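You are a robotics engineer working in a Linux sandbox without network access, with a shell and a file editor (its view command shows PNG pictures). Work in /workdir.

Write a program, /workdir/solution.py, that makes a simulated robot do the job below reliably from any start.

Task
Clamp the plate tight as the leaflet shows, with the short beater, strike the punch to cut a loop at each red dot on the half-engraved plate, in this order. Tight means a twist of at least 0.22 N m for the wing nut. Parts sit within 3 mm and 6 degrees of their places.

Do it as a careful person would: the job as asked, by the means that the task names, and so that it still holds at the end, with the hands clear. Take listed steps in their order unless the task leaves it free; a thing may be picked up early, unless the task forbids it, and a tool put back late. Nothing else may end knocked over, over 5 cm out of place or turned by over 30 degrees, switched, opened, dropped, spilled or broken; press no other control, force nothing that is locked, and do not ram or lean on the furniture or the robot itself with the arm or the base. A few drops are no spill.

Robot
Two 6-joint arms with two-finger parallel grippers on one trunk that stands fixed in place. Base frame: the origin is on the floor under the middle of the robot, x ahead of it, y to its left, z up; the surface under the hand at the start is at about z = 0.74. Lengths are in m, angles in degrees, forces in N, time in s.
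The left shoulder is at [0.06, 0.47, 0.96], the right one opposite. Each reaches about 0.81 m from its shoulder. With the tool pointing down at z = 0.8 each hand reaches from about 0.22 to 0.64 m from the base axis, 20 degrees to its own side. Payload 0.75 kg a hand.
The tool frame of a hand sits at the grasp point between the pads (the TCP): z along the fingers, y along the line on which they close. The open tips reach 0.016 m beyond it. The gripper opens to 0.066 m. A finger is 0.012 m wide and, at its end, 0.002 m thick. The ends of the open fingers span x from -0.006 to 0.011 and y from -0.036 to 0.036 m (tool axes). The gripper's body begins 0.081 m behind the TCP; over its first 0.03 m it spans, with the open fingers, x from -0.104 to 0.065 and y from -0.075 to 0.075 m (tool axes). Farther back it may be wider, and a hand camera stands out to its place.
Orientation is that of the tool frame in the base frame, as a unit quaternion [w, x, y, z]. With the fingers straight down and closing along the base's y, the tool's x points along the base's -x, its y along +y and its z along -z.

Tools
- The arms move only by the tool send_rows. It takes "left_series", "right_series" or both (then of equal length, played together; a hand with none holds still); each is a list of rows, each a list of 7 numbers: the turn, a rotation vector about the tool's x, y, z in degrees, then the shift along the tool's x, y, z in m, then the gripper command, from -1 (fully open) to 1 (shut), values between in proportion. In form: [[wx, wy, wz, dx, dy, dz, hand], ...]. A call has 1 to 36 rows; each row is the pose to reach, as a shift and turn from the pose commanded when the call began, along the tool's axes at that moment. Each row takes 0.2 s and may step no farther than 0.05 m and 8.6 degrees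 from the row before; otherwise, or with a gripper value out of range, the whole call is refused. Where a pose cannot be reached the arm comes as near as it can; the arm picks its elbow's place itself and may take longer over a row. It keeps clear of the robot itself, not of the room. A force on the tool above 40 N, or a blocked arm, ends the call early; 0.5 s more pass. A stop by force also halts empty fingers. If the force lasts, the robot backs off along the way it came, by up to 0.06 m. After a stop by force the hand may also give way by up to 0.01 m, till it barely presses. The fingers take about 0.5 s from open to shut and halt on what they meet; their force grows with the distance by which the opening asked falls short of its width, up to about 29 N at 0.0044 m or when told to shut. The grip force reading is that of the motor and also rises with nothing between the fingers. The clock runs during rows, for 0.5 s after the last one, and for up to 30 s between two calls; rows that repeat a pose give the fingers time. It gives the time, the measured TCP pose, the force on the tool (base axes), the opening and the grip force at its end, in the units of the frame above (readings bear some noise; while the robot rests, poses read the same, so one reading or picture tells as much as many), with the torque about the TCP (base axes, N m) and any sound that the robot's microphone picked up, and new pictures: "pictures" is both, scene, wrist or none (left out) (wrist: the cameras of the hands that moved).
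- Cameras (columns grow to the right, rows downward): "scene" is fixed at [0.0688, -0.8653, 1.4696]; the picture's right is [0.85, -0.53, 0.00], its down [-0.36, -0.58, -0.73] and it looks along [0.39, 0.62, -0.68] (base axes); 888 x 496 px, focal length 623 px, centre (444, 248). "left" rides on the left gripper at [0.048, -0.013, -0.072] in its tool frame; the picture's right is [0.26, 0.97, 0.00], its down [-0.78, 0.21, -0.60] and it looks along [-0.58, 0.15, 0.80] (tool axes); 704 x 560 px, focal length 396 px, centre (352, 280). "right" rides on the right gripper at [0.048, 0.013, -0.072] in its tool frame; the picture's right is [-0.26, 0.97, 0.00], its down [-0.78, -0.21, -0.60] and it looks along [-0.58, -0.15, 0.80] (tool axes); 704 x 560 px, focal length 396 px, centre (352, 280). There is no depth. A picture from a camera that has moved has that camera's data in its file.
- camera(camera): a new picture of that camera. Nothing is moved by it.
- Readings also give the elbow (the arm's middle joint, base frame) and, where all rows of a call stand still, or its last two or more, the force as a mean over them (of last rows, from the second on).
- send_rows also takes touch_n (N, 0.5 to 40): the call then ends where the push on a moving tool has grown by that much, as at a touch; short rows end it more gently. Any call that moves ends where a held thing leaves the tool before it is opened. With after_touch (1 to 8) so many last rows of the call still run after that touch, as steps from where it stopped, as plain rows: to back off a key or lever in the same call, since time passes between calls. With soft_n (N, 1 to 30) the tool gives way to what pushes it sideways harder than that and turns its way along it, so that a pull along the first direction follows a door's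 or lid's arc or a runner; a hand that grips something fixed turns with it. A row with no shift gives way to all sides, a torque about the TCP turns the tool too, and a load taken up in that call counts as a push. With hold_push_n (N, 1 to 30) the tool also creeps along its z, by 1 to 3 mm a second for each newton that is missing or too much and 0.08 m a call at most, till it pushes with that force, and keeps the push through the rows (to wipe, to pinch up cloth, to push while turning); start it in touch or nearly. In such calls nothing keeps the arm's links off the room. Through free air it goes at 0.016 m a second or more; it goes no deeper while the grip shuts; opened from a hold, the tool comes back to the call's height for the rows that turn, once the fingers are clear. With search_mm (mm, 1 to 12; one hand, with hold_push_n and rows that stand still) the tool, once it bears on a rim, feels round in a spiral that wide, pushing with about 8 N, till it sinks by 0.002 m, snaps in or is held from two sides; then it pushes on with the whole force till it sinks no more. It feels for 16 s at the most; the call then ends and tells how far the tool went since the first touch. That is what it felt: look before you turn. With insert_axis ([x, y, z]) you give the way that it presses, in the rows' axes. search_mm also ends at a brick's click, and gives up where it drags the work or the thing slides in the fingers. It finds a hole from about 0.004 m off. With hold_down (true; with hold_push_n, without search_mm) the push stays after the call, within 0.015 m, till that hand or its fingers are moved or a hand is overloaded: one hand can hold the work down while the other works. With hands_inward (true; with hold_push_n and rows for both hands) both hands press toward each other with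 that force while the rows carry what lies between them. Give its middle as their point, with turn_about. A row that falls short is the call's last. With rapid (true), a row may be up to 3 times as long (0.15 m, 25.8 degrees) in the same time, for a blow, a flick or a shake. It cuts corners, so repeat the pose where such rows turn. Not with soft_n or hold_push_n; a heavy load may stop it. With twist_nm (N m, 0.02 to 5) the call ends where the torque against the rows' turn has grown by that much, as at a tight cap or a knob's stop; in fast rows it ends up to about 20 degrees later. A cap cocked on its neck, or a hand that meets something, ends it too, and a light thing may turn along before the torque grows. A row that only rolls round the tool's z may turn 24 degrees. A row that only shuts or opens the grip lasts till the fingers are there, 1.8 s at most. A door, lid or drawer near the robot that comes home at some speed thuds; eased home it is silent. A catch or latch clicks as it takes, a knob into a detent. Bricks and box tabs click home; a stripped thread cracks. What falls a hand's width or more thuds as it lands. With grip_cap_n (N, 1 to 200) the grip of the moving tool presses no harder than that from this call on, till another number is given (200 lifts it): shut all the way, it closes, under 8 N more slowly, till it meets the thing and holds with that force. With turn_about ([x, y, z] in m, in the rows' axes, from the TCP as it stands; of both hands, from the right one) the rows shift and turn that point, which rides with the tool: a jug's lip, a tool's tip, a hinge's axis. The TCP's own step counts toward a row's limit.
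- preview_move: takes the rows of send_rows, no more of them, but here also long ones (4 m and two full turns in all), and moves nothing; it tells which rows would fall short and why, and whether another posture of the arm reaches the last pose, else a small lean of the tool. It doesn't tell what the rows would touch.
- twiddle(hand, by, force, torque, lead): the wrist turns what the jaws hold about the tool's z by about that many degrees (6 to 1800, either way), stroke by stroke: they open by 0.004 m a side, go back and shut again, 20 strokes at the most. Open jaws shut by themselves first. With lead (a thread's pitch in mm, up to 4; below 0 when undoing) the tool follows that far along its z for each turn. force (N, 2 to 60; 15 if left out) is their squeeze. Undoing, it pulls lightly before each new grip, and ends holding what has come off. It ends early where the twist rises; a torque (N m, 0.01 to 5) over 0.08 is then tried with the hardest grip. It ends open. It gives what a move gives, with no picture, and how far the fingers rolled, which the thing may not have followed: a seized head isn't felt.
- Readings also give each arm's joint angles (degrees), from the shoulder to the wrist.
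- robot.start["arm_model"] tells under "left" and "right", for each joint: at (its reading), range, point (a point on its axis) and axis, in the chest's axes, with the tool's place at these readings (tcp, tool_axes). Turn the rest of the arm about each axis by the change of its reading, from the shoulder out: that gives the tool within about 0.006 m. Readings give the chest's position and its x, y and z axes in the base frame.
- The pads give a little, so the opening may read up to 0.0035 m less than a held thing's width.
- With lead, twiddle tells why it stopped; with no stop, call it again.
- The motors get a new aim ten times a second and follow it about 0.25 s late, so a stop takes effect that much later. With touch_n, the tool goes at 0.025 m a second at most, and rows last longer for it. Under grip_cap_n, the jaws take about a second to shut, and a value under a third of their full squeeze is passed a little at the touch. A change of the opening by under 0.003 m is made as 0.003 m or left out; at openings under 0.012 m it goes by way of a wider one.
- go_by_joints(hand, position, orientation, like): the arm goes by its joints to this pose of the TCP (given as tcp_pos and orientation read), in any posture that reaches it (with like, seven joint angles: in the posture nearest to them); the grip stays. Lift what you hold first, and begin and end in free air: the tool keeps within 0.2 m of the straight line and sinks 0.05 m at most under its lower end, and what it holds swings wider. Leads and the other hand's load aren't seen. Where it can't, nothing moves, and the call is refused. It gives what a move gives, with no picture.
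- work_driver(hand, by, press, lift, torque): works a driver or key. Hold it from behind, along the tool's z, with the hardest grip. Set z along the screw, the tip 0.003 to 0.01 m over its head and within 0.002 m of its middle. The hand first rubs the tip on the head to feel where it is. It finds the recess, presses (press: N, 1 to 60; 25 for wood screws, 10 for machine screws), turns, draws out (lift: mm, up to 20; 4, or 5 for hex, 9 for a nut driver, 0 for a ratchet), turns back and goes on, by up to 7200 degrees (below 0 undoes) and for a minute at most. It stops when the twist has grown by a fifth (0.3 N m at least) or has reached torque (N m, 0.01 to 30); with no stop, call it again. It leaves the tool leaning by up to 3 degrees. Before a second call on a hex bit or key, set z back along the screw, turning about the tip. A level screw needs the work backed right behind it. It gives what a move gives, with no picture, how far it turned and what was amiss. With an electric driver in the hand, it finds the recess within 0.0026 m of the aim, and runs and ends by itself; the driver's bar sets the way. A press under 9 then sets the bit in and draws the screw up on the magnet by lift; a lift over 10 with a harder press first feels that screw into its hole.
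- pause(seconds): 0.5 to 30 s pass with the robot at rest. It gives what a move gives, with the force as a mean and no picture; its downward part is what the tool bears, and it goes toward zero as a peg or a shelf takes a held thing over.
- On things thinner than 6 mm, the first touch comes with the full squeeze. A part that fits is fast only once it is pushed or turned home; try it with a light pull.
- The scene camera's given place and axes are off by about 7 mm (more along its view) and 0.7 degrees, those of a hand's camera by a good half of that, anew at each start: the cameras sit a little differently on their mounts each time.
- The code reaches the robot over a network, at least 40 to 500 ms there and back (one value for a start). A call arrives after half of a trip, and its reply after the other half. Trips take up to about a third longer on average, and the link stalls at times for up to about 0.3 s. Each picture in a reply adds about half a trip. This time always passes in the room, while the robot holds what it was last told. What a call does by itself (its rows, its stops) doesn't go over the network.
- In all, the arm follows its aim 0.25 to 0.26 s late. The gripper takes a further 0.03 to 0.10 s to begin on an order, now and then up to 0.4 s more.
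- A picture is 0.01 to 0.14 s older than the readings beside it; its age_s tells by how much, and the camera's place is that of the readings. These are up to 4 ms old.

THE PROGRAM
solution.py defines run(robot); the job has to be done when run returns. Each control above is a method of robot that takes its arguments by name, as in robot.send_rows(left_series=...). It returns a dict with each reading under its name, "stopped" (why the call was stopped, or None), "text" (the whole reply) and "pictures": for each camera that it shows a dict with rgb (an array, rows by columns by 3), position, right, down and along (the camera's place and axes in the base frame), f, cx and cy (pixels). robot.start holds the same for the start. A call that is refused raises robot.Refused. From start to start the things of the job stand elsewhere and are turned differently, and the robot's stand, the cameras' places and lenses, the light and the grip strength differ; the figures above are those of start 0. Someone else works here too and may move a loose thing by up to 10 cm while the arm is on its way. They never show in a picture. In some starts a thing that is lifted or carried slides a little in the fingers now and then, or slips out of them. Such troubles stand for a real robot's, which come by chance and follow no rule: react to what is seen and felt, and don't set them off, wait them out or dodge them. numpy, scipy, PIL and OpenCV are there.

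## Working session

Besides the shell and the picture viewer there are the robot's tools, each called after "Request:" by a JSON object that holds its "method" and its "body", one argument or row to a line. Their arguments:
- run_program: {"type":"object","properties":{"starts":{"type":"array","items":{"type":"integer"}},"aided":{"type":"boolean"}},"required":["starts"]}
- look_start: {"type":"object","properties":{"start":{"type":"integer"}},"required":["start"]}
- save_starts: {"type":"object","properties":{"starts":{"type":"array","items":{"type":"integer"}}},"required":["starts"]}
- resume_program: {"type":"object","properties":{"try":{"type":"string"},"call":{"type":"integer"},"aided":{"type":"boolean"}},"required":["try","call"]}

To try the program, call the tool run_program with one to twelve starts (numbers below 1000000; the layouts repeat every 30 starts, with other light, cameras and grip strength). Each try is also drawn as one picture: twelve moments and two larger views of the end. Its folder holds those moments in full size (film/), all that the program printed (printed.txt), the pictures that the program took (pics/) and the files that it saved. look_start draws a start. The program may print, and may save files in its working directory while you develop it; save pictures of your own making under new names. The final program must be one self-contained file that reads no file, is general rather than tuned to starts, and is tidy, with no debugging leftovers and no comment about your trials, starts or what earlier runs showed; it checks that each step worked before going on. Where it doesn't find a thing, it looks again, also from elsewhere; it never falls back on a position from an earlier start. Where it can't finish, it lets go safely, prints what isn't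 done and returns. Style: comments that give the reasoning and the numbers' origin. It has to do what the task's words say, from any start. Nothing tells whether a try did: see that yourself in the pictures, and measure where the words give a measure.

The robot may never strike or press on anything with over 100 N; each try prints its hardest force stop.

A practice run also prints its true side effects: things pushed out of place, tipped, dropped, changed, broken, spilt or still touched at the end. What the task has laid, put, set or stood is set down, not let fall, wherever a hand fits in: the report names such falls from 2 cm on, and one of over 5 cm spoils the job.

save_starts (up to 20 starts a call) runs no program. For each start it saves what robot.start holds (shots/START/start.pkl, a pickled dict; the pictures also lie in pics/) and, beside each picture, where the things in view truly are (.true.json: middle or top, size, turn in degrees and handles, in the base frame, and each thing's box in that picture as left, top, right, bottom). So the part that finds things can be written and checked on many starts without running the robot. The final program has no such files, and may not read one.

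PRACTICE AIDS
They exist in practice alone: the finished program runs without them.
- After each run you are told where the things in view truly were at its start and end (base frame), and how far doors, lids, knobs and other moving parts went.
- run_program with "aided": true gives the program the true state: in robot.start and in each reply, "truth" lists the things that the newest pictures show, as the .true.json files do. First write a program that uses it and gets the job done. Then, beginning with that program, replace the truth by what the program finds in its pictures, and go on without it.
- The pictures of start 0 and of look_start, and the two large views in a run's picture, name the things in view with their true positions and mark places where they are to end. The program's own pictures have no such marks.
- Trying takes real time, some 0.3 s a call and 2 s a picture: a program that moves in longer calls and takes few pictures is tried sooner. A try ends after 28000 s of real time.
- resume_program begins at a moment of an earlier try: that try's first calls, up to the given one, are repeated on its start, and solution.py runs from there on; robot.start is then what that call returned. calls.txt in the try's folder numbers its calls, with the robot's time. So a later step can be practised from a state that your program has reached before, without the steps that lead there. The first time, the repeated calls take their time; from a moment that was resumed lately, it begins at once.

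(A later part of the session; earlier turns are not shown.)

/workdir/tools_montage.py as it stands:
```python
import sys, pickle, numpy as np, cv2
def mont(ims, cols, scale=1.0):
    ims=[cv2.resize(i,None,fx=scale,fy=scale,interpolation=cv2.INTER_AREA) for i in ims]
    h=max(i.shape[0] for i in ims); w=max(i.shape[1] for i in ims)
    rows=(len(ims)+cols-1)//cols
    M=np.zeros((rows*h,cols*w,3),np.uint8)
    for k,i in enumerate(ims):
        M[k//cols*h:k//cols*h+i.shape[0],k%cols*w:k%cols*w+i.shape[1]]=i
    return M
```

View /workdir/tmp/m0.png

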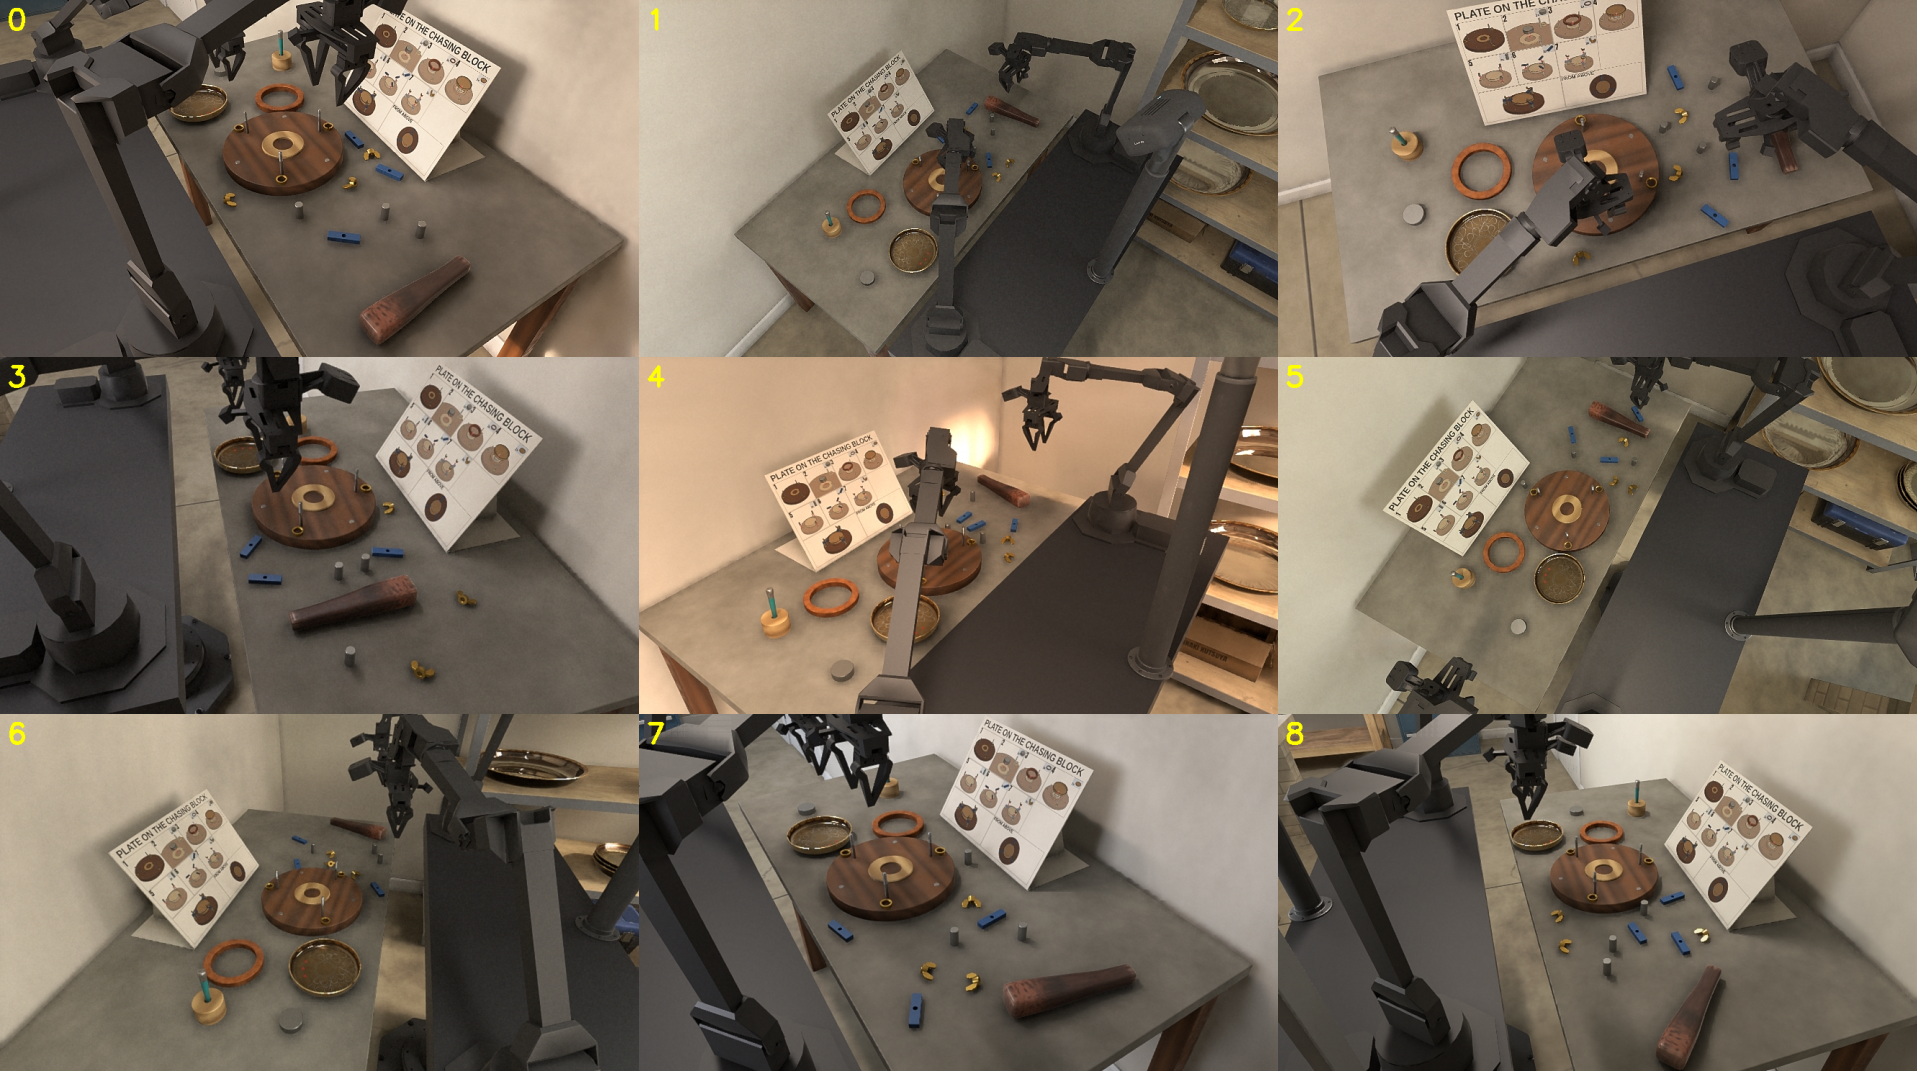

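View /workdir/tmp/m1.png

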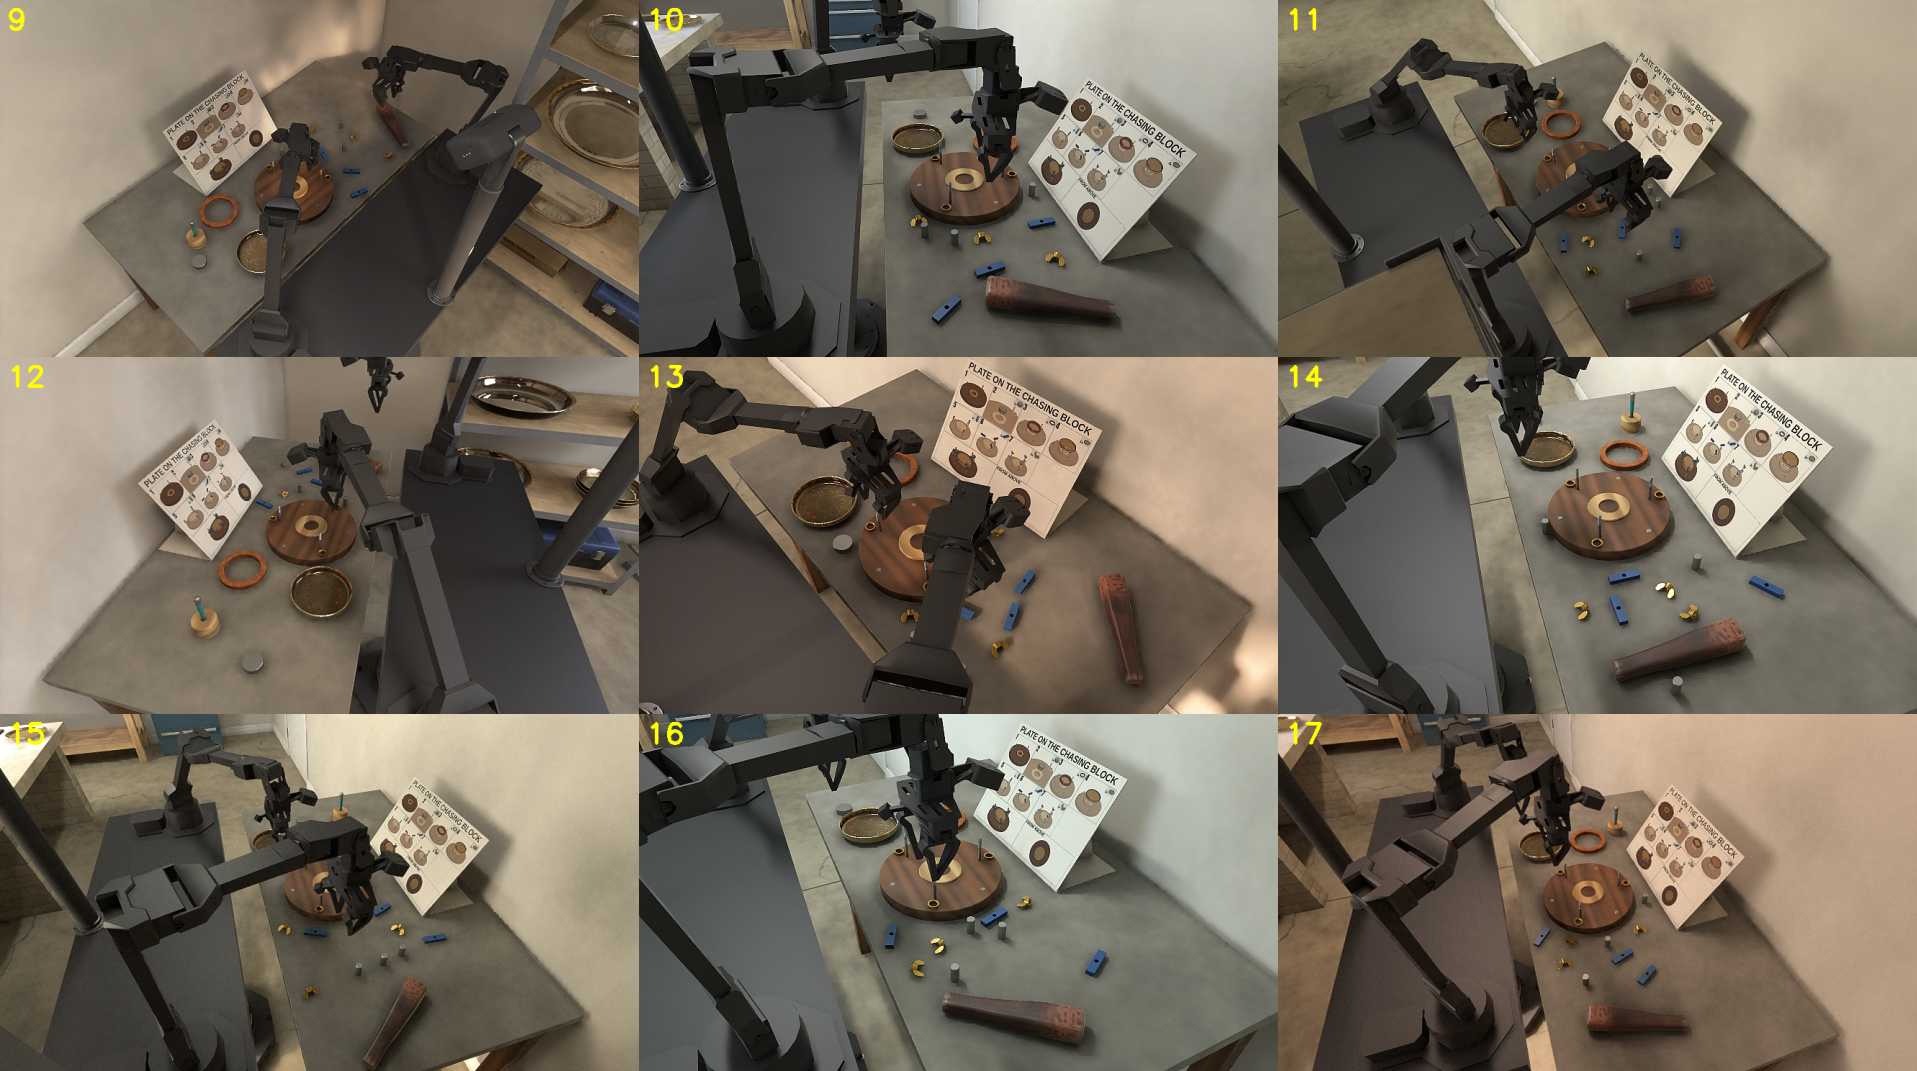

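```bash
cd /workdir; python3 -c "
import json,pickle,collections,numpy as np
A=collections.defaultdict(list)
for s in range(40):
    seen={}
    for c in ['scene','left','right']:
        for t in json.load(open(f'shots/{s}/pics/000_{c}.true.json'))['things']:
            seen[(t['name'],tuple(t['centre']))]=t
    for t in seen.values(): A[t['name']].append((s,t))
for n,L in A.items():
    C=np.array([t['centre'] for s,t in L]); S=np.array([t['size'] for s,t in L])
    print(n,len(L),'cmin',C.min(0),'cmax',C.max(0),'smin',S.min(0),'smax',S.max(0),'tilts',collections.Counter(t['tilt'] for s,t in L), set(k for s,t in L for k in t))
for n in ['short beater','half-engraved plate','leather ring','round anvil']:
    print(n)
    for s,t in A[n]: print('  ',s,t['centre'],t['size'],t['yaw'])
" | cut -c1-330 | head -100
```

```text
round anvil 38 cmin [0.313 0.175 0.749] cmax [0.557 0.498 0.749] smin [0.05  0.05  0.018] smax [0.05  0.05  0.018] tilts Counter({0: 38}) {'yaw', 'name', 'foot_top_z', 'tilt', 'size', 'centre'}
leather ring 40 cmin [0.534 0.106 0.749] cmax [0.639 0.311 0.749] smin [0.144 0.144 0.018] smax [0.144 0.144 0.018] tilts Counter({0: 40}) {'yaw', 'name', 'foot_top_z', 'tilt', 'size', 'centre'}
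half-engraved plate 40 cmin [0.338 0.118 0.754] cmax [0.417 0.343 0.754] smin [0.171 0.171 0.028] smax [0.171 0.171 0.028] tilts Counter({0: 40}) {'yaw', 'name', 'foot_top_z', 'tilt', 'size', 'centre'}
heel post 120 cmin [ 0.266 -0.556  0.76 ] cmax [ 0.691 -0.014  0.76 ] smin [0.018 0.018 0.04 ] smax [0.018 0.018 0.04 ] tilts Counter({0: 120}) {'yaw', 'name', 'foot_top_z', 'tilt', 'box', 'size', 'centre'}
clamp strap 120 cmin [ 0.266 -0.626  0.746] cmax [ 0.749 -0.067  0.746] smin [0.068 0.018 0.012] smax [0.068 0.018 0.012] tilts Counter({0: 120}) {'yaw', 'name', 'foot_top_z', 'tilt', 'box', 'size', 'centre'}
wing nut 118 cmin [ 0.269 -0.605  0.747] cmax [0.755 0.029 0.747] smin [0.042 0.019 0.026] smax [0.042 0.019 0.026] tilts Counter({110: 118}) {'yaw', 'name', 'foot_top_z', 'tilt', 'box', 'size', 'centre'}
short beater 40 cmin [ 0.381 -0.6    0.762] cmax [ 0.682 -0.403  0.762] smin [0.25  0.056 0.044] smax [0.25  0.056 0.044] tilts Counter({0: 40}) {'yaw', 'name', 'foot_top_z', 'tilt', 'box', 'size', 'centre'}
teal punch 9 cmin [0.552 0.247 0.806] cmax [0.665 0.378 0.806] smin [0.016 0.016 0.12 ] smax [0.016 0.016 0.12 ] tilts Counter({3: 9}) {'yaw', 'name', 'foot_top_z', 'tilt', 'size', 'centre'}
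punch stand 3 cmin [0.554 0.25  0.761] cmax [0.649 0.288 0.761] smin [0.064 0.064 0.042] smax [0.064 0.064 0.042] tilts Counter({0: 3}) {'yaw', 'name', 'foot_top_z', 'tilt', 'size', 'centre'}
leaflet 1 cmin [ 0.74  -0.043  0.873] cmax [ 0.74  -0.043  0.873] smin [0.42  0.193 0.265] smax [0.42  0.193 0.265] tilts Counter({0: 1}) {'yaw', 'name', 'foot_top_z', 'tilt', 'box', 'size', 'centre'}
short beater
   0 [0.464, -0.569, 0.762] [0.25, 0.056, 0.044] -176.0
   1 [0.439, -0.469, 0.762] [0.25, 0.056, 0.044] 7.0
   2 [0.449, -0.521, 0.762] [0.25, 0.056, 0.044] -5.0
   3 [0.496, -0.446, 0.762] [0.25, 0.056, 0.044] 3.0
   4 [0.51, -0.6, 0.762] [0.25, 0.056, 0.044] 163.0
   5 [0.45, -0.525, 0.762] [0.25, 0.056, 0.044] 0.0
   6 [0.445, -0.573, 0.762] [0.25, 0.056, 0.044] 158.0
   7 [0.577, -0.505, 0.762] [0.25, 0.056, 0.044] 165.0
   8 [0.533, -0.459, 0.762] [0.25, 0.056, 0.044] -138.0
   9 [0.381, -0.53, 0.762] [0.25, 0.056, 0.044] -27.0
   10 [0.551, -0.426, 0.762] [0.25, 0.056, 0.044] 160.0
   11 [0.504, -0.548, 0.762] [0.25, 0.056, 0.044] -17.0
   12 [0.383, -0.593, 0.762] [0.25, 0.056, 0.044] 154.0
   13 [0.652, -0.424, 0.762] [0.25, 0.056, 0.044] 50.0
   14 [0.5, -0.425, 0.762] [0.25, 0.056, 0.044] 0.0
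   15 [0.512, -0.473, 0.762] [0.25, 0.056, 0.044] 36.0
   16 [0.456, -0.495, 0.762] [0.25, 0.056, 0.044] -38.0
   17 [0.448, -0.558, 0.762] [0.25, 0.056, 0.044] 160.0
   18 [0.452, -0.448, 0.762] [0.25, 0.056, 0.044] 93.0
   19 [0.434, -0.531, 0.762] [0.25, 0.056, 0.044] 31.0
   20 [0.415, -0.537, 0.762] [0.25, 0.056, 0.044] 3.0
   21 [0.471, -0.403, 0.762] [0.25, 0.056, 0.044] 106.0
   22 [0.557, -0.433, 0.762] [0.25, 0.056, 0.044] 74.0
   23 [0.65, -0.437, 0.762] [0.25, 0.056, 0.044] 175.0
   24 [0.525, -0.476, 0.762] [0.25, 0.056, 0.044] 150.0
   25 [0.45, -0.425, 0.762] [0.25, 0.056, 0.044] 0.0
   26 [0.563, -0.441, 0.762] [0.25, 0.056, 0.044] 12.0
   27 [0.526, -0.426, 0.762] [0.25, 0.056, 0.044] 3.0
   28 [0.494, -0.478, 0.762] [0.25, 0.056, 0.044] -169.0
   29 [0.682, -0.539, 0.762] [0.25, 0.056, 0.044] 172.0
   30 [0.464, -0.569, 0.762] [0.25, 0.056, 0.044] -176.0
   31 [0.439, -0.469, 0.762] [0.25, 0.056, 0.044] 7.0
   32 [0.449, -0.521, 0.762] [0.25, 0.056, 0.044] -5.0
   33 [0.496, -0.446, 0.762] [0.25, 0.056, 0.044] 3.0
   34 [0.51, -0.6, 0.762] [0.25, 0.056, 0.044] 163.0
   35 [0.45, -0.525, 0.762] [0.25, 0.056, 0.044] 0.0
   36 [0.445, -0.573, 0.762] [0.25, 0.056, 0.044] 158.0
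   37 [0.577, -0.505, 0.762] [0.25, 0.056, 0.044] 165.0
   38 [0.533, -0.459, 0.762] [0.25, 0.056, 0.044] -138.0
   39 [0.381, -0.53, 0.762] [0.25, 0.056, 0.044] -27.0
half-engraved plate
   0 [0.346, 0.258, 0.754] [0.171, 0.171, 0.028] 12.0
   1 [0.355, 0.283, 0.754] [0.171, 0.171, 0.028] -86.0
   2 [0.358, 0.237, 0.754] [0.171, 0.171, 0.028] -94.0
   3 [0.373, 0.155, 0.754] [0.171, 0.171, 0.028] -179.0
   4 [0.343, 0.127, 0.754] [0.171, 0.171, 0.028] -110.0
   5 [0.36, 0.118, 0.754] [0.171, 0.171, 0.028] 102.0
   6 [0.407, 0.198, 0.754] [0.171, 0.171, 0.028] 102.0
   7 [0.371, 0.258, 0.754] [0.171, 0.171, 0.028] 8.0
   8 [0.365, 0.32, 0.754] [0.171, 0.171, 0.028] 20.0
   9 [0.348, 0.26, 0.754] [0.171, 0.171, 0.028] -77.0
   10 [0.347, 0.27, 0.754] [0.171, 0.171, 0.028] -88.0
   11 [0.376, 0.269, 0.754] [0.171, 0.171, 0.028] 89.0
   12 [0.36, 0.137, 0.754] [0.171, 0.171, 0.028] -86.0
   13 [0.351, 0.322, 0.754] [0.171, 0.171, 0.028] -91.0
   14 [0.417, 0.319, 0.754] [0.171, 0.171, 0.028] 80.0
   15 [0.373, 0.343, 0.754] [0.171, 0.171, 0.028] -76.0
   16 [0.411, 0.251, 0.754] [0.171, 0.171, 0.028] -94.0
   17 [0.353, 0.203, 0.754] [0.171, 0.171, 0.028] 101.0
   18 [0.367, 0.21, 0.754] [0.171, 0.171, 0.028] -179.0
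   19 [0.402, 0.264, 0.754] [0.171, 0.171, 0.028] 87.0
   20 [0.362, 0.151, 0.754] [0.171, 0.171, 0.028] -165.0
   21 [0.405, 0.227, 0.754] [0.171, 0.171, 0.028] -178.0
   22 [0.342, 0.326, 0.754] [0.171, 0.171, 0.028] -168.0
   23 [0.378, 0.272, 0.754] [0.171, 0.171, 0.028] -172.0
   24 [0.401, 0.306, 0.754] [0.171, 0.171, 0.028] -86.0
   25 [0.338, 0.249, 0.754] [0.171, 0.171, 0.028] -90.0
   26 [0.402, 0.26, 0.754] [0.171, 0.171, 0.028] 11.0
   27 [0.344, 0.333, 0.754] [0.171, 0.171, 0.028] -86.0
   28 [0.349, 0.258, 0.754] [0.171, 0.171, 0.028] -95.0
   29 [0.384, 0.248, 0.754] [0.171, 0.171, 0.028] -88.0
   30 [0.346, 0.258, 0.754] [0.171, 0.171, 0.028] 12.0
   31 [0.355, 0.283, 0.754] [0.171, 0.171, 0.028] -86.0
   32 [0.358, 0.237, 0.754] [0.171, 0.171, 0.028] -94.0
   33 [0.373, 0.155, 0.754] [0.171, 0.171, 0.028] -179.0
   34 [0.343, 0.127, 0.754] [0.171, 0.171, 0.028] -110.0
   35 [0.36, 0.118, 0.754] [0.171, 0.171, 0.028] 102.0
   36 [0.407, 0.198, 0.754] [0.171, 0.171, 0.028] 102.0
   37 [0.371, 0.258, 0.754] [0.171, 0.171, 0.028] 8.0
   38 [0.365, 0.321, 0.754] [0.171, 0.171, 0.028] 20.0
   39 [0.348, 0.26, 0.754] [0.171, 0.171, 0.028] -77.0
leather ring
   0 [0.564, 0.164, 0.749] [0.144, 0.144, 0.018] -102.0
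   1 [0.619, 0.245, 0.749] [0.144, 0.144, 0.018] -95.0
   2 [0.54, 0.205, 0.749] [0.144, 0.144, 0.018] -90.0
   3 [0.567, 0.141, 0.749] [0.144, 0.144, 0.018] 84.0
   4 [0.563, 0.172, 0.749] [0.144, 0.144, 0.018] -100.0
   5 [0.579, 0.125, 0.749] [0.144, 0.144, 0.018] 95.0
   6 [0.629, 0.227, 0.749] [0.144, 0.144, 0.018] -77.0
```

```bash
cd /workdir; mkdir -p src; cat > src/base0.py <<'E'
import numpy as np, cv2, pickle, time
from scipy.spatial.transform import Rotation as Rot

def quat_R(q): return Rot.from_quat([q[1],q[2],q[3],q[0]]).as_matrix()
def R_quat(R):
    q=Rot.from_matrix(R).as_quat(); return [float(q[3]),float(q[0]),float(q[1]),float(q[2])]
def rv(v): return Rot.from_rotvec(v).as_matrix()
def Rz(a): return rv([0,0,np.radians(a)])
def Ry(a): return rv([0,np.radians(a),0])
def Rx(a): return rv([np.radians(a),0,0])
DOWN=np.diag([-1.,1,-1])
def down(yaw=0,pitch=0): return Rz(yaw)@Ry(-pitch)@DOWN

class Arm0:
    def __init__(s,robot,name):
        s.robot=robot; s.name=name; s.last=robot.start
        s.p=np.array(robot.start[name+'_tcp_pos']); s.R=quat_R(robot.start[name+'_orientation']); s.g=-1
    def read(s): return np.array(s.last[s.name+'_tcp_pos']),quat_R(s.last[s.name+'_orientation'])
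    def move(s,p=None,R=None,g=None,step=0.03,astep=7,hold=0,**kw):
        p=s.p if p is None else np.array(p,float); R=s.R if R is None else R
        if g is not None: s.g=g
        w=Rot.from_matrix(s.R.T@R).as_rotvec(); d=s.R.T@(p-s.p)
        n=max(1,int(np.ceil(max(np.linalg.norm(d)/step,np.degrees(np.linalg.norm(w))/astep))))
        rows=[[*np.degrees(w*k/n),*(d*k/n),s.g] for k in list(range(1,n+1))+[n]*hold]
        rows=[[float(x) for x in r] for r in rows]
        s.last=s.robot.send_rows(**{s.name+'_series':rows},**kw)
        s.p,s.R=p,R
        pr,Rr=s.read()
        print(s.name,'cmd',p.round(4),'err',((pr-p)*1000).round(1),np.degrees(Rot.from_matrix(Rr@R.T).as_rotvec()).round(2),s.last['stopped'],s.last[s.name+'_ft_force'],s.last[s.name+'_joint angles'])
        return s.last
E
cat src/base0.py > solution.py; cat >> solution.py <<'E'
def run(robot):
    L=Arm0(robot,'left'); R=Arm0(robot,'right')
    print([m for m in dir(robot) if not m.startswith('_')])
    print(robot.start.get('truth'))
    log=[]
    def snap(a):
        r=robot.camera(camera=a.name); log.append(r); return r
    r=L.move([0.36,0.25,1.0],down(-20),pictures='wrist'); log.append(r)
    print(r['text']); print(r.keys())
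    r=R.move([0.45,-0.15,1.05],down(0,25),pictures='wrist'); log.append(r)
    r=R.move([0.62,-0.13,1.05],down(0,15),pictures='wrist'); log.append(r)
    r=R.move([0.62,-0.0,1.05],down(0,15),pictures='wrist'); log.append(r)
    r=R.move([0.60,-0.0,0.97],down(0,15),pictures='wrist'); log.append(r)
    r=R.move([0.60,-0.12,0.97],down(0,15),pictures='wrist'); log.append(r)
    r=R.move([0.4,-0.35,1.0],down(0,0),pictures='both'); log.append(r)
    r=snap(L); print(r['text']); print(r.keys())
    print(r.get('truth'))
    pickle.dump(log,open('log.pkl','wb'))
E
```

```text
(no output)
```

Request:
{"method": "run_program", "body": {
  "starts": [0],
  "aided": true
}}

```text
start 0: the program ran to its end; ended at 15 s after 8 calls; force stops 0; side effects: none; picture: runs/004_start0/film.png
truly, at the start (base frame, m): round anvil middle [0.483, 0.41, 0.749], turned 123.0 degrees; leather ring middle [0.564, 0.164, 0.749], turned -102.0 degrees; half-engraved plate middle [0.346, 0.258, 0.754], turned 12.0 degrees; heel post middle [0.38, -0.269, 0.76], turned 9.0 degrees; clamp strap middle [0.64, -0.111, 0.746], turned -93.0 degrees; heel post middle [0.537, -0.372, 0.76], turned -109.0 degrees; clamp strap middle [0.428, -0.374, 0.746], turned -41.0 degrees; heel post middle [0.569, -0.452, 0.76], turned 179.0 degrees; clamp strap middle [0.637, -0.264, 0.746], turned 113.0 degrees; wing nut middle [0.639, -0.187, 0.747], turned -19.0 degrees; wing nut middle [0.269, -0.146, 0.747], turned 73.0 degrees; wing nut middle [0.535, -0.246, 0.747], turned -152.0 degrees; short beater middle [0.464, -0.569, 0.762], turned -176.0 degrees
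truly, at the end (base frame, m): round anvil middle [0.483, 0.41, 0.749], turned 123.0 degrees; leather ring middle [0.564, 0.164, 0.749], turned -102.0 degrees; half-engraved plate middle [0.346, 0.258, 0.754], turned 12.0 degrees; heel post middle [0.38, -0.269, 0.76], turned 9.0 degrees; heel post middle [0.537, -0.372, 0.76], turned -109.0 degrees; clamp strap middle [0.428, -0.374, 0.746], turned -41.0 degrees; heel post middle [0.569, -0.452, 0.76], turned 179.0 degrees; clamp strap middle [0.637, -0.264, 0.746], turned 113.0 degrees; wing nut middle [0.639, -0.187, 0.747], turned -19.0 degrees; wing nut middle [0.269, -0.146, 0.747], turned 73.0 degrees; short beater middle [0.464, -0.569, 0.762], turned -176.0 degrees; teal punch middle [0.669, 0.343, 0.806], turned -96.0 degrees; punch stand middle [0.67, 0.346, 0.761], turned -96.0 degrees
.4, 34.8]
right cmd [ 0.62 -0.    1.05] err [ -73.  -136.7    0.9] [-0.2  -4.34 -0.26] None [-2.0, -1.1, 0.9] [38.4, 50.3, 0.0, 13.3, -12.3, 101.0, 34.7]
right cmd [ 0.6  -0.    0.97] err [ -66.8 -136.4  -22.3] [-1.39 -2.49  0.05] None [12.3, 10.0, 0.9] [39.3, 38.9, 0.0, 54.5, -12.6, 74.2, 41.3]
right cmd [ 0.6  -0.12  0.97] err [ -69.3 -134.   -16.7] [-0.81 -2.83  0.01] None [9.5, 5.0, 0.9] [28.1, 23.2, 0.0, 80.1, -10.2, 61.7, 31.7]
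right cmd [ 0.4  -0.35  1.  ] err [ -66.  -133.5  -20.9] [ 0.34 -4.01 -0.11] None [6.2, -0.1, 0.1] [-3.2, -16.2, 0.0, 122.9, 0.6, 69.4, -3.3]
taken
dict_keys(['stopped', 'text', 'taken', 'truth', 'pictures'])
[{'name': 'round anvil', 'centre': [0.483, 0.41, 0.749], 'size': [0.05, 0.05, 0.018], 'yaw': 123.0, 'tilt': 0, 'foot_top_z': [0.74, 0.758]}, {'name': 'leather ring', 'centre': [0.564, 0.164, 0.749], 'size': [0.144, 0.144, 0.018], 'yaw': -102.0, 'tilt': 0, 'foot_top_z': [0.74, 0.758]}, {'name': 'half-engraved plate', 'centre': [0.346, 0.258, 0.754], 'size': [0.171, 0.171, 0.028], 'yaw': 12.0, 'tilt': 0, 'foot_top_z': [0.74, 0.768]}, {'name': 'heel post', 'centre': [0.38, -0.269, 0.76], 'size': [0.018, 0.018, 0.04], 'yaw': 9.0, 'tilt': 0, 'foot_top_z': [0.74, 0.78]}, {'name': 'heel post', 'centre': [0.537, -0.372, 0.76], 'size': [0.018, 0.018, 0.04], 'yaw': -109.0, 'tilt': 0, 'foot_top_z': [0.74, 0.78]}, {'name': 'clamp strap', 'centre': [0.428, -0.374, 0.746], 'size': [0.068, 0.018, 0.012], 'yaw': -41.0, 'tilt': 0, 'foot_top_z': [0.74, 0.752]}, {'name': 'heel post', 'centre': [0.569, -0.452, 0.76], 'size': [0.018, 0.018, 0.04], 'yaw': 179.0, 'tilt': 0, 'foot_top_z': [0.74, 0.78]}, {'name': 'clamp strap', 'centre': [0.637, -0.264, 0.746], 'size': [0.068, 0.018, 0.012], 'yaw': 113.0, 'tilt': 0, 'foot_top_z': [0.74, 0.752]}, {'name': 'wing nut', 'centre': [0.639, -0.187, 0.747], 'size': [0.042, 0.019, 0.026], 'yaw': -19.0, 'tilt': 110, 'foot_top_z': [0.733, 0.76]}, {'name': 'wing nut', 'centre': [0.269, -0.146, 0.747], 'size': [0.042, 0.019, 0.026], 'yaw': 73.0, 'tilt': 110, 'foot_top_z': [0.733, 0.76]}, {'name': 'short beater', 'centre': [0.464, -0.569, 0.762], 'size': [0.25, 0.056, 0.044], 'yaw': -176.0, 'tilt': 0, 'foot_top_z': [0.74, 0.784]}, {'name': 'teal punch',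 'centre': [0.669, 0.343, 0.806], 'size': [0.016, 0.016, 0.12], 'yaw': -96.0, 'tilt': 3, 'foot_top_z': [0.746, 0.866]}, {'name': 'punch stand', 'centre': [0.67, 0.346, 0.761], 'size': [0.064, 0.064, 0.042], 'yaw': -96.0, 'tilt': 0, 'foot_top_z': [0.74, 0.782]}]
```

```bash
cd /workdir; ls runs/004_start0 runs/004_start0/pics; cut -c1-400 runs/004_start0/printed.txt; cat runs/004_start0/calls.txt | cut -c1-200
```

```text
runs/004_start0:
calls.txt
film
film.png
log.pkl
pics
printed.txt
solution.py

runs/004_start0/pics:
000_left.json
000_left.png
000_right.json
000_right.png
000_scene.json
000_scene.png
001_left.json
001_left.png
002_right.json
002_right.png
004_right.json
004_right.png
005_right.json
005_right.png
006_right.json
006_right.png
007_right.json
007_right.png
009_right.json
009_right.png
009_scene.json
009_scene.png
010_left.json
010_left.png
['Refused', 'start']
[{'name': 'round anvil', 'centre': [0.483, 0.41, 0.749], 'size': [0.05, 0.05, 0.018], 'yaw': 123.0, 'tilt': 0, 'foot_top_z': [0.74, 0.758]}, {'name': 'leather ring', 'centre': [0.564, 0.164, 0.749], 'size': [0.144, 0.144, 0.018], 'yaw': -102.0, 'tilt': 0, 'foot_top_z': [0.74, 0.758]}, {'name': 'half-engraved plate', 'centre': [0.346, 0.258, 0.754], 'size': [0.171, 0.171, 0.028], 'yaw': 12.0, 'tilt
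left cmd [0.36 0.25 1.  ] err [-0.2 -1.8 -4.3] [-0.26  0.51 -0.04] None [6.9, -5.7, 2.3] [36.2, 3.9, 0.0, 97.6, 0.5, 78.8, 16.1]
time_s: 2.6
left_tcp_pos: [0.3598, 0.2482, 0.9957]
left_orientation: [-0.004, 0.174, 0.985, -0.003]
left_ft_force: [6.9, -5.7, 2.3]
left_ft_torque: [0.12, 0.1, -0.06]
left_gripper_width: 0.066
left_grasp_force: 0.0
left_joint angles: [36.2, 3.9, 0.0, 97.6, 0.5, 78.8, 16.1]
left_elbow: [0.124, 0.423, 1.2551]
right_tcp_pos: [0.3895, -0.3662, 1.1204]
right_orientation: [-0.004, -0.001, 1.0, -0.001]
right_ft_force: [-0.1, 0.7, 0.4]
right_ft_torque: [-0.07, 0.06, -0.04]
right_gripper_width: 0.066
right_grasp_force: 0.1
right_joint angles: [17.4, -1.2, 0.0, 80.0, 0.1, 101.9, 17.3]
right_elbow: [0.1111, -0.454, 1.2609]
left joints allow a turn about the tool's z of: [190.0, -160.0]
chest position: [0.0002, -0.0, 0.9598]
chest axes: [[1.0, 0.0, 0.0], [0.0, 1.0, 0.0], [0.0, 0.0, 1.0]]
dict_keys(['stopped', 'text', 'time_s', 'left_tcp_pos', 'left_orientation', 'left_ft_force', 'left_ft_torque', 'left_gripper_width', 'left_grasp_force', 'left_joint angles', 'left_elbow', 'right_tcp_pos', 'right_orientation', 'right_ft_force', 'right_ft_torque', 'right_gripper_width', 'right_grasp_force', 'right_joint angles', 'right_elbow', "left joints allow a turn about the tool's z of", 'chest
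right cmd [ 0.45 -0.15  1.05] err [-2.5 -2.9  0. ] [-0.42  0.29 -0.21] None [-5.5, -5.2, -3.4] [46.3, 16.0, 0.0, 74.0, -18.6, 73.5, 49.1]
right cmd [ 0.62 -0.13  1.05] err [-73.4  -7.2  -2.7] [-0.54 -3.89 -0.3 ] None [-5.0, -3.4, -0.5] [38.5, 49.7, 0.0, 15.0, -12.3, 100.4, 34.8]
right cmd [ 0.62 -0.    1.05] err [ -73.  -136.7    0.9] [-0.2  -4.34 -0.26] None [-2.0, -1.1, 0.9] [38.4, 50.3, 0.0, 13.3, -12.3, 101.0, 34.7]
right cmd [ 0.6  -0.    0.97] err [ -66.8 -136.4  -22.3] [-1.39 -2.49  0.05] None [12.3, 10.0, 0.9] [39.3, 38.9, 0.0, 54.5, -12.6, 74.2, 41.3]
right cmd [ 0.6  -0.12  0.97] err [ -69.3 -134.   -16.7] [-0.81 -2.83  0.01] None [9.5, 5.0, 0.9] [28.1, 23.2, 0.0, 80.1, -10.2, 61.7, 31.7]
right cmd [ 0.4  -0.35  1.  ] err [ -66.  -133.5  -20.9] [ 0.34 -4.01 -0.11] None [6.2, -0.1, 0.1] [-3.2, -16.2, 0.0, 122.9, 0.6, 69.4, -3.3]
taken
dict_keys(['stopped', 'text', 'taken', 'truth', 'pictures'])
[{'name': 'round anvil', 'centre': [0.483, 0.41, 0.749], 'size': [0.05, 0.05, 0.018], 'yaw': 123.0, 'tilt': 0, 'foot_top_z': [0.74, 0.758]}, {'name': 'leather ring', 'centre': [0.564, 0.164, 0.749], 'size': [0.144, 0.144, 0.018], 'yaw': -102.0, 'tilt': 0, 'foot_top_z': [0.74, 0.758]}, {'name': 'half-engraved plate', 'centre': [0.346, 0.258, 0.754], 'size': [0.171, 0.171, 0.028], 'yaw': 12.0, 'tilt
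1 2.6 s send_rows
2 5.1 s send_rows
3 6.8 s send_rows
4 7.8 s send_rows
5 9.4 s send_rows
6 11.1 s send_rows
7 14.2 s send_rows
8 14.6 s camera
```

```bash
cd /workdir; python3 -c "
import cv2
from tools_montage import *
ims=[cv2.imread(f'runs/004_start0/pics/00{k}_right.png')[::-1,::-1] for k in (2,4,6,7)]
cv2.imwrite('tmp/a.png',mont(ims,2,1.3))
"
```

```text
(no output)
```

View /workdir/tmp/a.png

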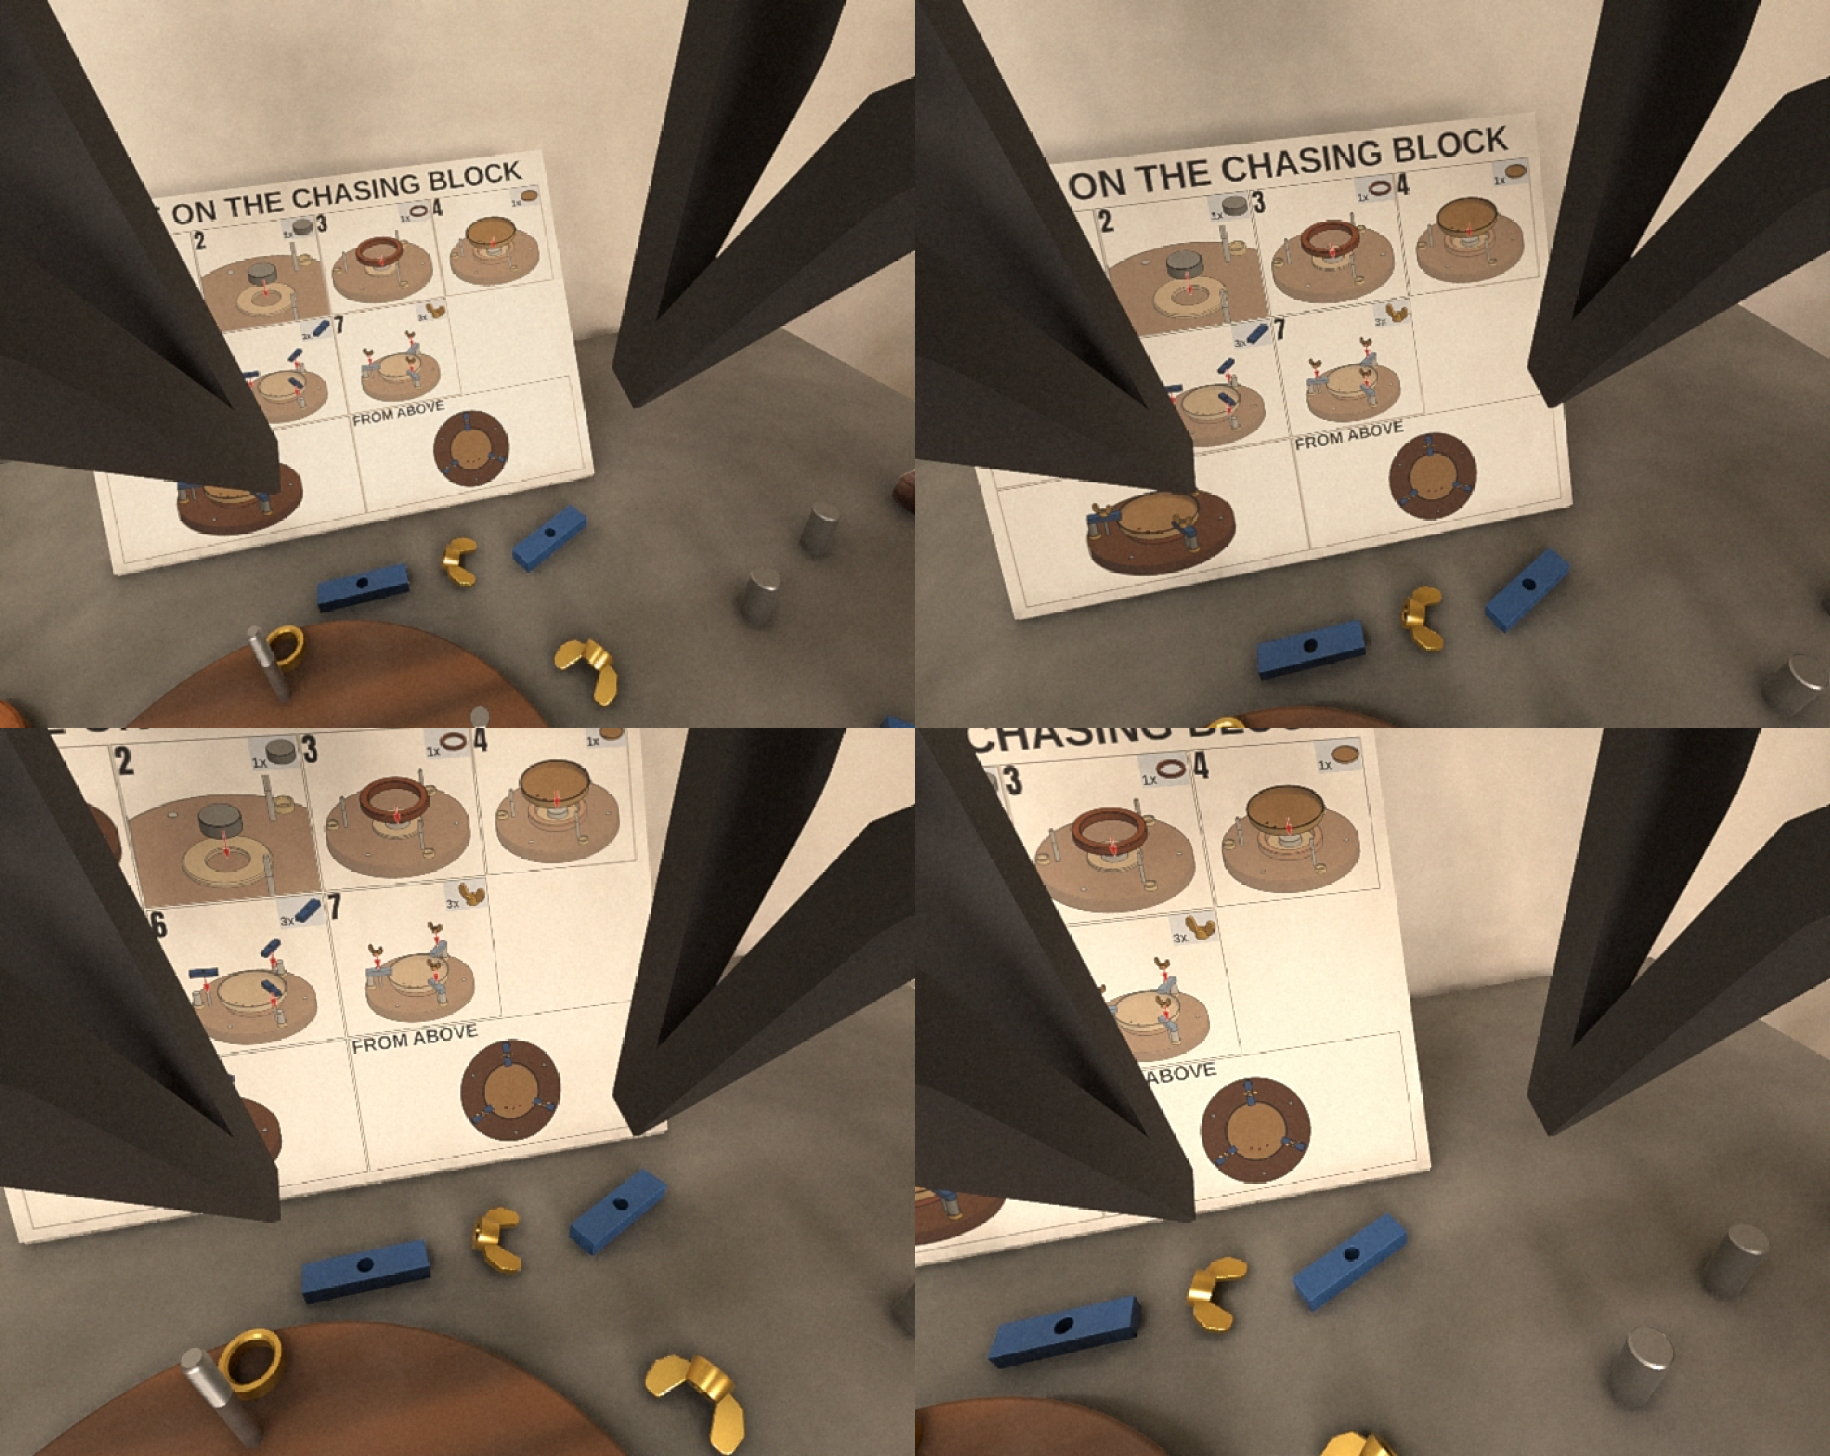

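```bash
cd /workdir
cat > src/kin0.py <<'E'
SHOULDER={'left':np.array([0.06,0.47,0.96]),'right':np.array([0.06,-0.47,0.96])}
SIGN={'left':np.array([-1,1,1,-1,1,-1.]),'right':np.ones(6)}
UP=np.array([0.06,0,0.3]); FORE=0.3; HAND=0.2
def joints_of(r,name):
    j=r[name+'_joint angles']; return np.array([j[0],j[1],j[3],j[4],j[5],j[6]])*SIGN[name]
def fk(name,q):
    R1=Rz(q[0]); R2=R1@Ry(q[1]); R3=R2@Ry(q[2]); R6=R3@Rz(q[3])@Ry(q[4])@Rz(q[5])
    return SHOULDER[name]+R2@UP+R3[:,2]*FORE+R6[:,2]*HAND, R6
def ik(name,p,R,like=None):
    w=p-R[:,2]*HAND-SHOULDER[name]
    q1=np.degrees(np.arctan2(w[1],w[0])); r=np.hypot(w[0],w[1]); d=np.linalg.norm(w); L=np.linalg.norm(UP)
    c=(d*d-L*L-FORE**2)/(2*L*FORE)
    if abs(c)>1: return None
    e=np.arccos(c); a=np.arctan2(r,w[2])-np.arctan2(FORE*np.sin(e),L+FORE*np.cos(e)); off=np.arctan2(UP[0],UP[2])
    q2=np.degrees(a-off); q3=np.degrees(e+off)
    M=(Rz(q1)@Ry(q2+q3)).T@R
    q5=np.degrees(np.arccos(np.clip(M[2,2],-1,1))); q4=np.degrees(np.arctan2(M[1,2],M[0,2])); q6=np.degrees(np.arctan2(M[2,1],-M[2,0]))
    return np.array([q1,q2,q3,q4,q5,q6])
E
cat src/base0.py src/kin0.py > tmp/lib.py; cd tmp; python3 -c "
from lib import *
log=pickle.load(open('../runs/004_start0/log.pkl','rb'))
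for r in log[:-1]:
  for n in ('left','right'):
    q=joints_of(r,n); p,R=fk(n,q); P=np.array(r[n+'_tcp_pos']); RR=quat_R(r[n+'_orientation'])
    print(n,((p-P)*1000).round(1),np.degrees(Rot.from_matrix(R@RR.T).as_rotvec()).round(2),(ik(n,P,RR)-q).round(2))
    if n in r['pictures']:
        c=r['pictures'][n]; print('   cam',(RR.T@(c['position']-P)).round(4),(RR.T@np.array([c['right'],c['down'],c['along']]).T).T.round(4).tolist())
"
```

```text
left [ 0.3  0.  -0.3] [0.04 0.02 0.03] [-0.02 -0.09  0.06 -0.02 -0.01  0.02]
   cam [ 0.0492 -0.0134 -0.073 ] [[0.2571, 0.9664, 0.0005], [-0.7758, 0.2067, -0.596], [-0.5762, 0.1529, 0.803]]
right [ 0.1 -0.1 -0.9] [-0.    0.24  0.01] [ 0.07 -0.14 -0.02 -0.07 -0.07  0.06]
left [-0.  -0.1 -0.9] [ 0.06  0.13 -0.05] [-0.   -0.12 -0.01  0.03 -0.   -0.05]
right [0.2 0.1 0.1] [0.12 0.04 0.06] [ 0.07  0.01  0.02 -0.14  0.07  0.12]
   cam [ 0.0486  0.0121 -0.0722] [[-0.2554, 0.9668, -0.0001], [-0.7766, -0.2052, -0.5956], [-0.5758, -0.1519, 0.8033]]
left [ 0.4  0.3 -0.1] [-0.    0.04 -0.06] [-0.09 -0.06  0.05  0.03 -0.03 -0.15]
right [-0.1  0.6 -0. ] [-0.   -0.03  0.12] [-0.06 -0.42  0.82  0.02 -0.36  0.15]
   cam [ 0.0484  0.0125 -0.0723] [[-0.2546, 0.9671, 0.0011], [-0.7765, -0.2037, -0.5963], [-0.5765, -0.1526, 0.8027]]
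left [ 0.3 -0.1 -0.2] [-0.08  0.1  -0.04] [-0.08 -0.09  0.07  0.13 -0.02 -0.15]
right [ 0.5 -0.2 -0.8] [-0.01  0.06 -0.06] [ 0.06 -0.51  0.87 -0.01 -0.4   0.07]
   cam [ 0.0484  0.0125 -0.0718] [[-0.2555, 0.9668, 0.0012], [-0.7766, -0.2045, -0.5959], [-0.5759, -0.1531, 0.803]]
left [-0.1  0.1 -0.8] [-0.02  0.18 -0.04] [-0.07 -0.1  -0.03  0.13 -0.   -0.13]
right [ 0.5 -0.1 -0.4] [-0.11  0.02 -0.13] [ 0.01 -0.19  0.26  0.09 -0.18 -0.09]
   cam [ 0.0484  0.0129 -0.072 ] [[-0.257, 0.9664, 0.0026], [-0.7759, -0.2048, -0.5968], [-0.5762, -0.1553, 0.8024]]
left [ 0.   0.1 -0.9] [-0.02  0.18 -0.04] [-0.08 -0.12 -0.03  0.13  0.01 -0.14]
right [ 0.7  0.3 -0.7] [-0.02  0.1  -0.06] [ 0.01 -0.24  0.26 -0.03 -0.13 -0.02]
   cam [ 0.0484  0.0127 -0.0721] [[-0.2556, 0.9668, 0.0028], [-0.7768, -0.2036, -0.5958], [-0.5755, -0.1544, 0.8032]]
left [ 0.1 -0.  -0.5] [-0.08  0.1  -0.04] [-0.08 -0.05 -0.03  0.13  0.04 -0.14]
right [ 0.6  0.1 -0. ] [0.   0.09 0.02] [-0.03 -0.16  0.15  0.   -0.07 -0.01]
   cam [ 0.0484  0.0127 -0.0722] [[-0.256, 0.9667, 0.0019], [-0.7769, -0.2047, -0.5953], [-0.5751, -0.1538, 0.8035]]
```

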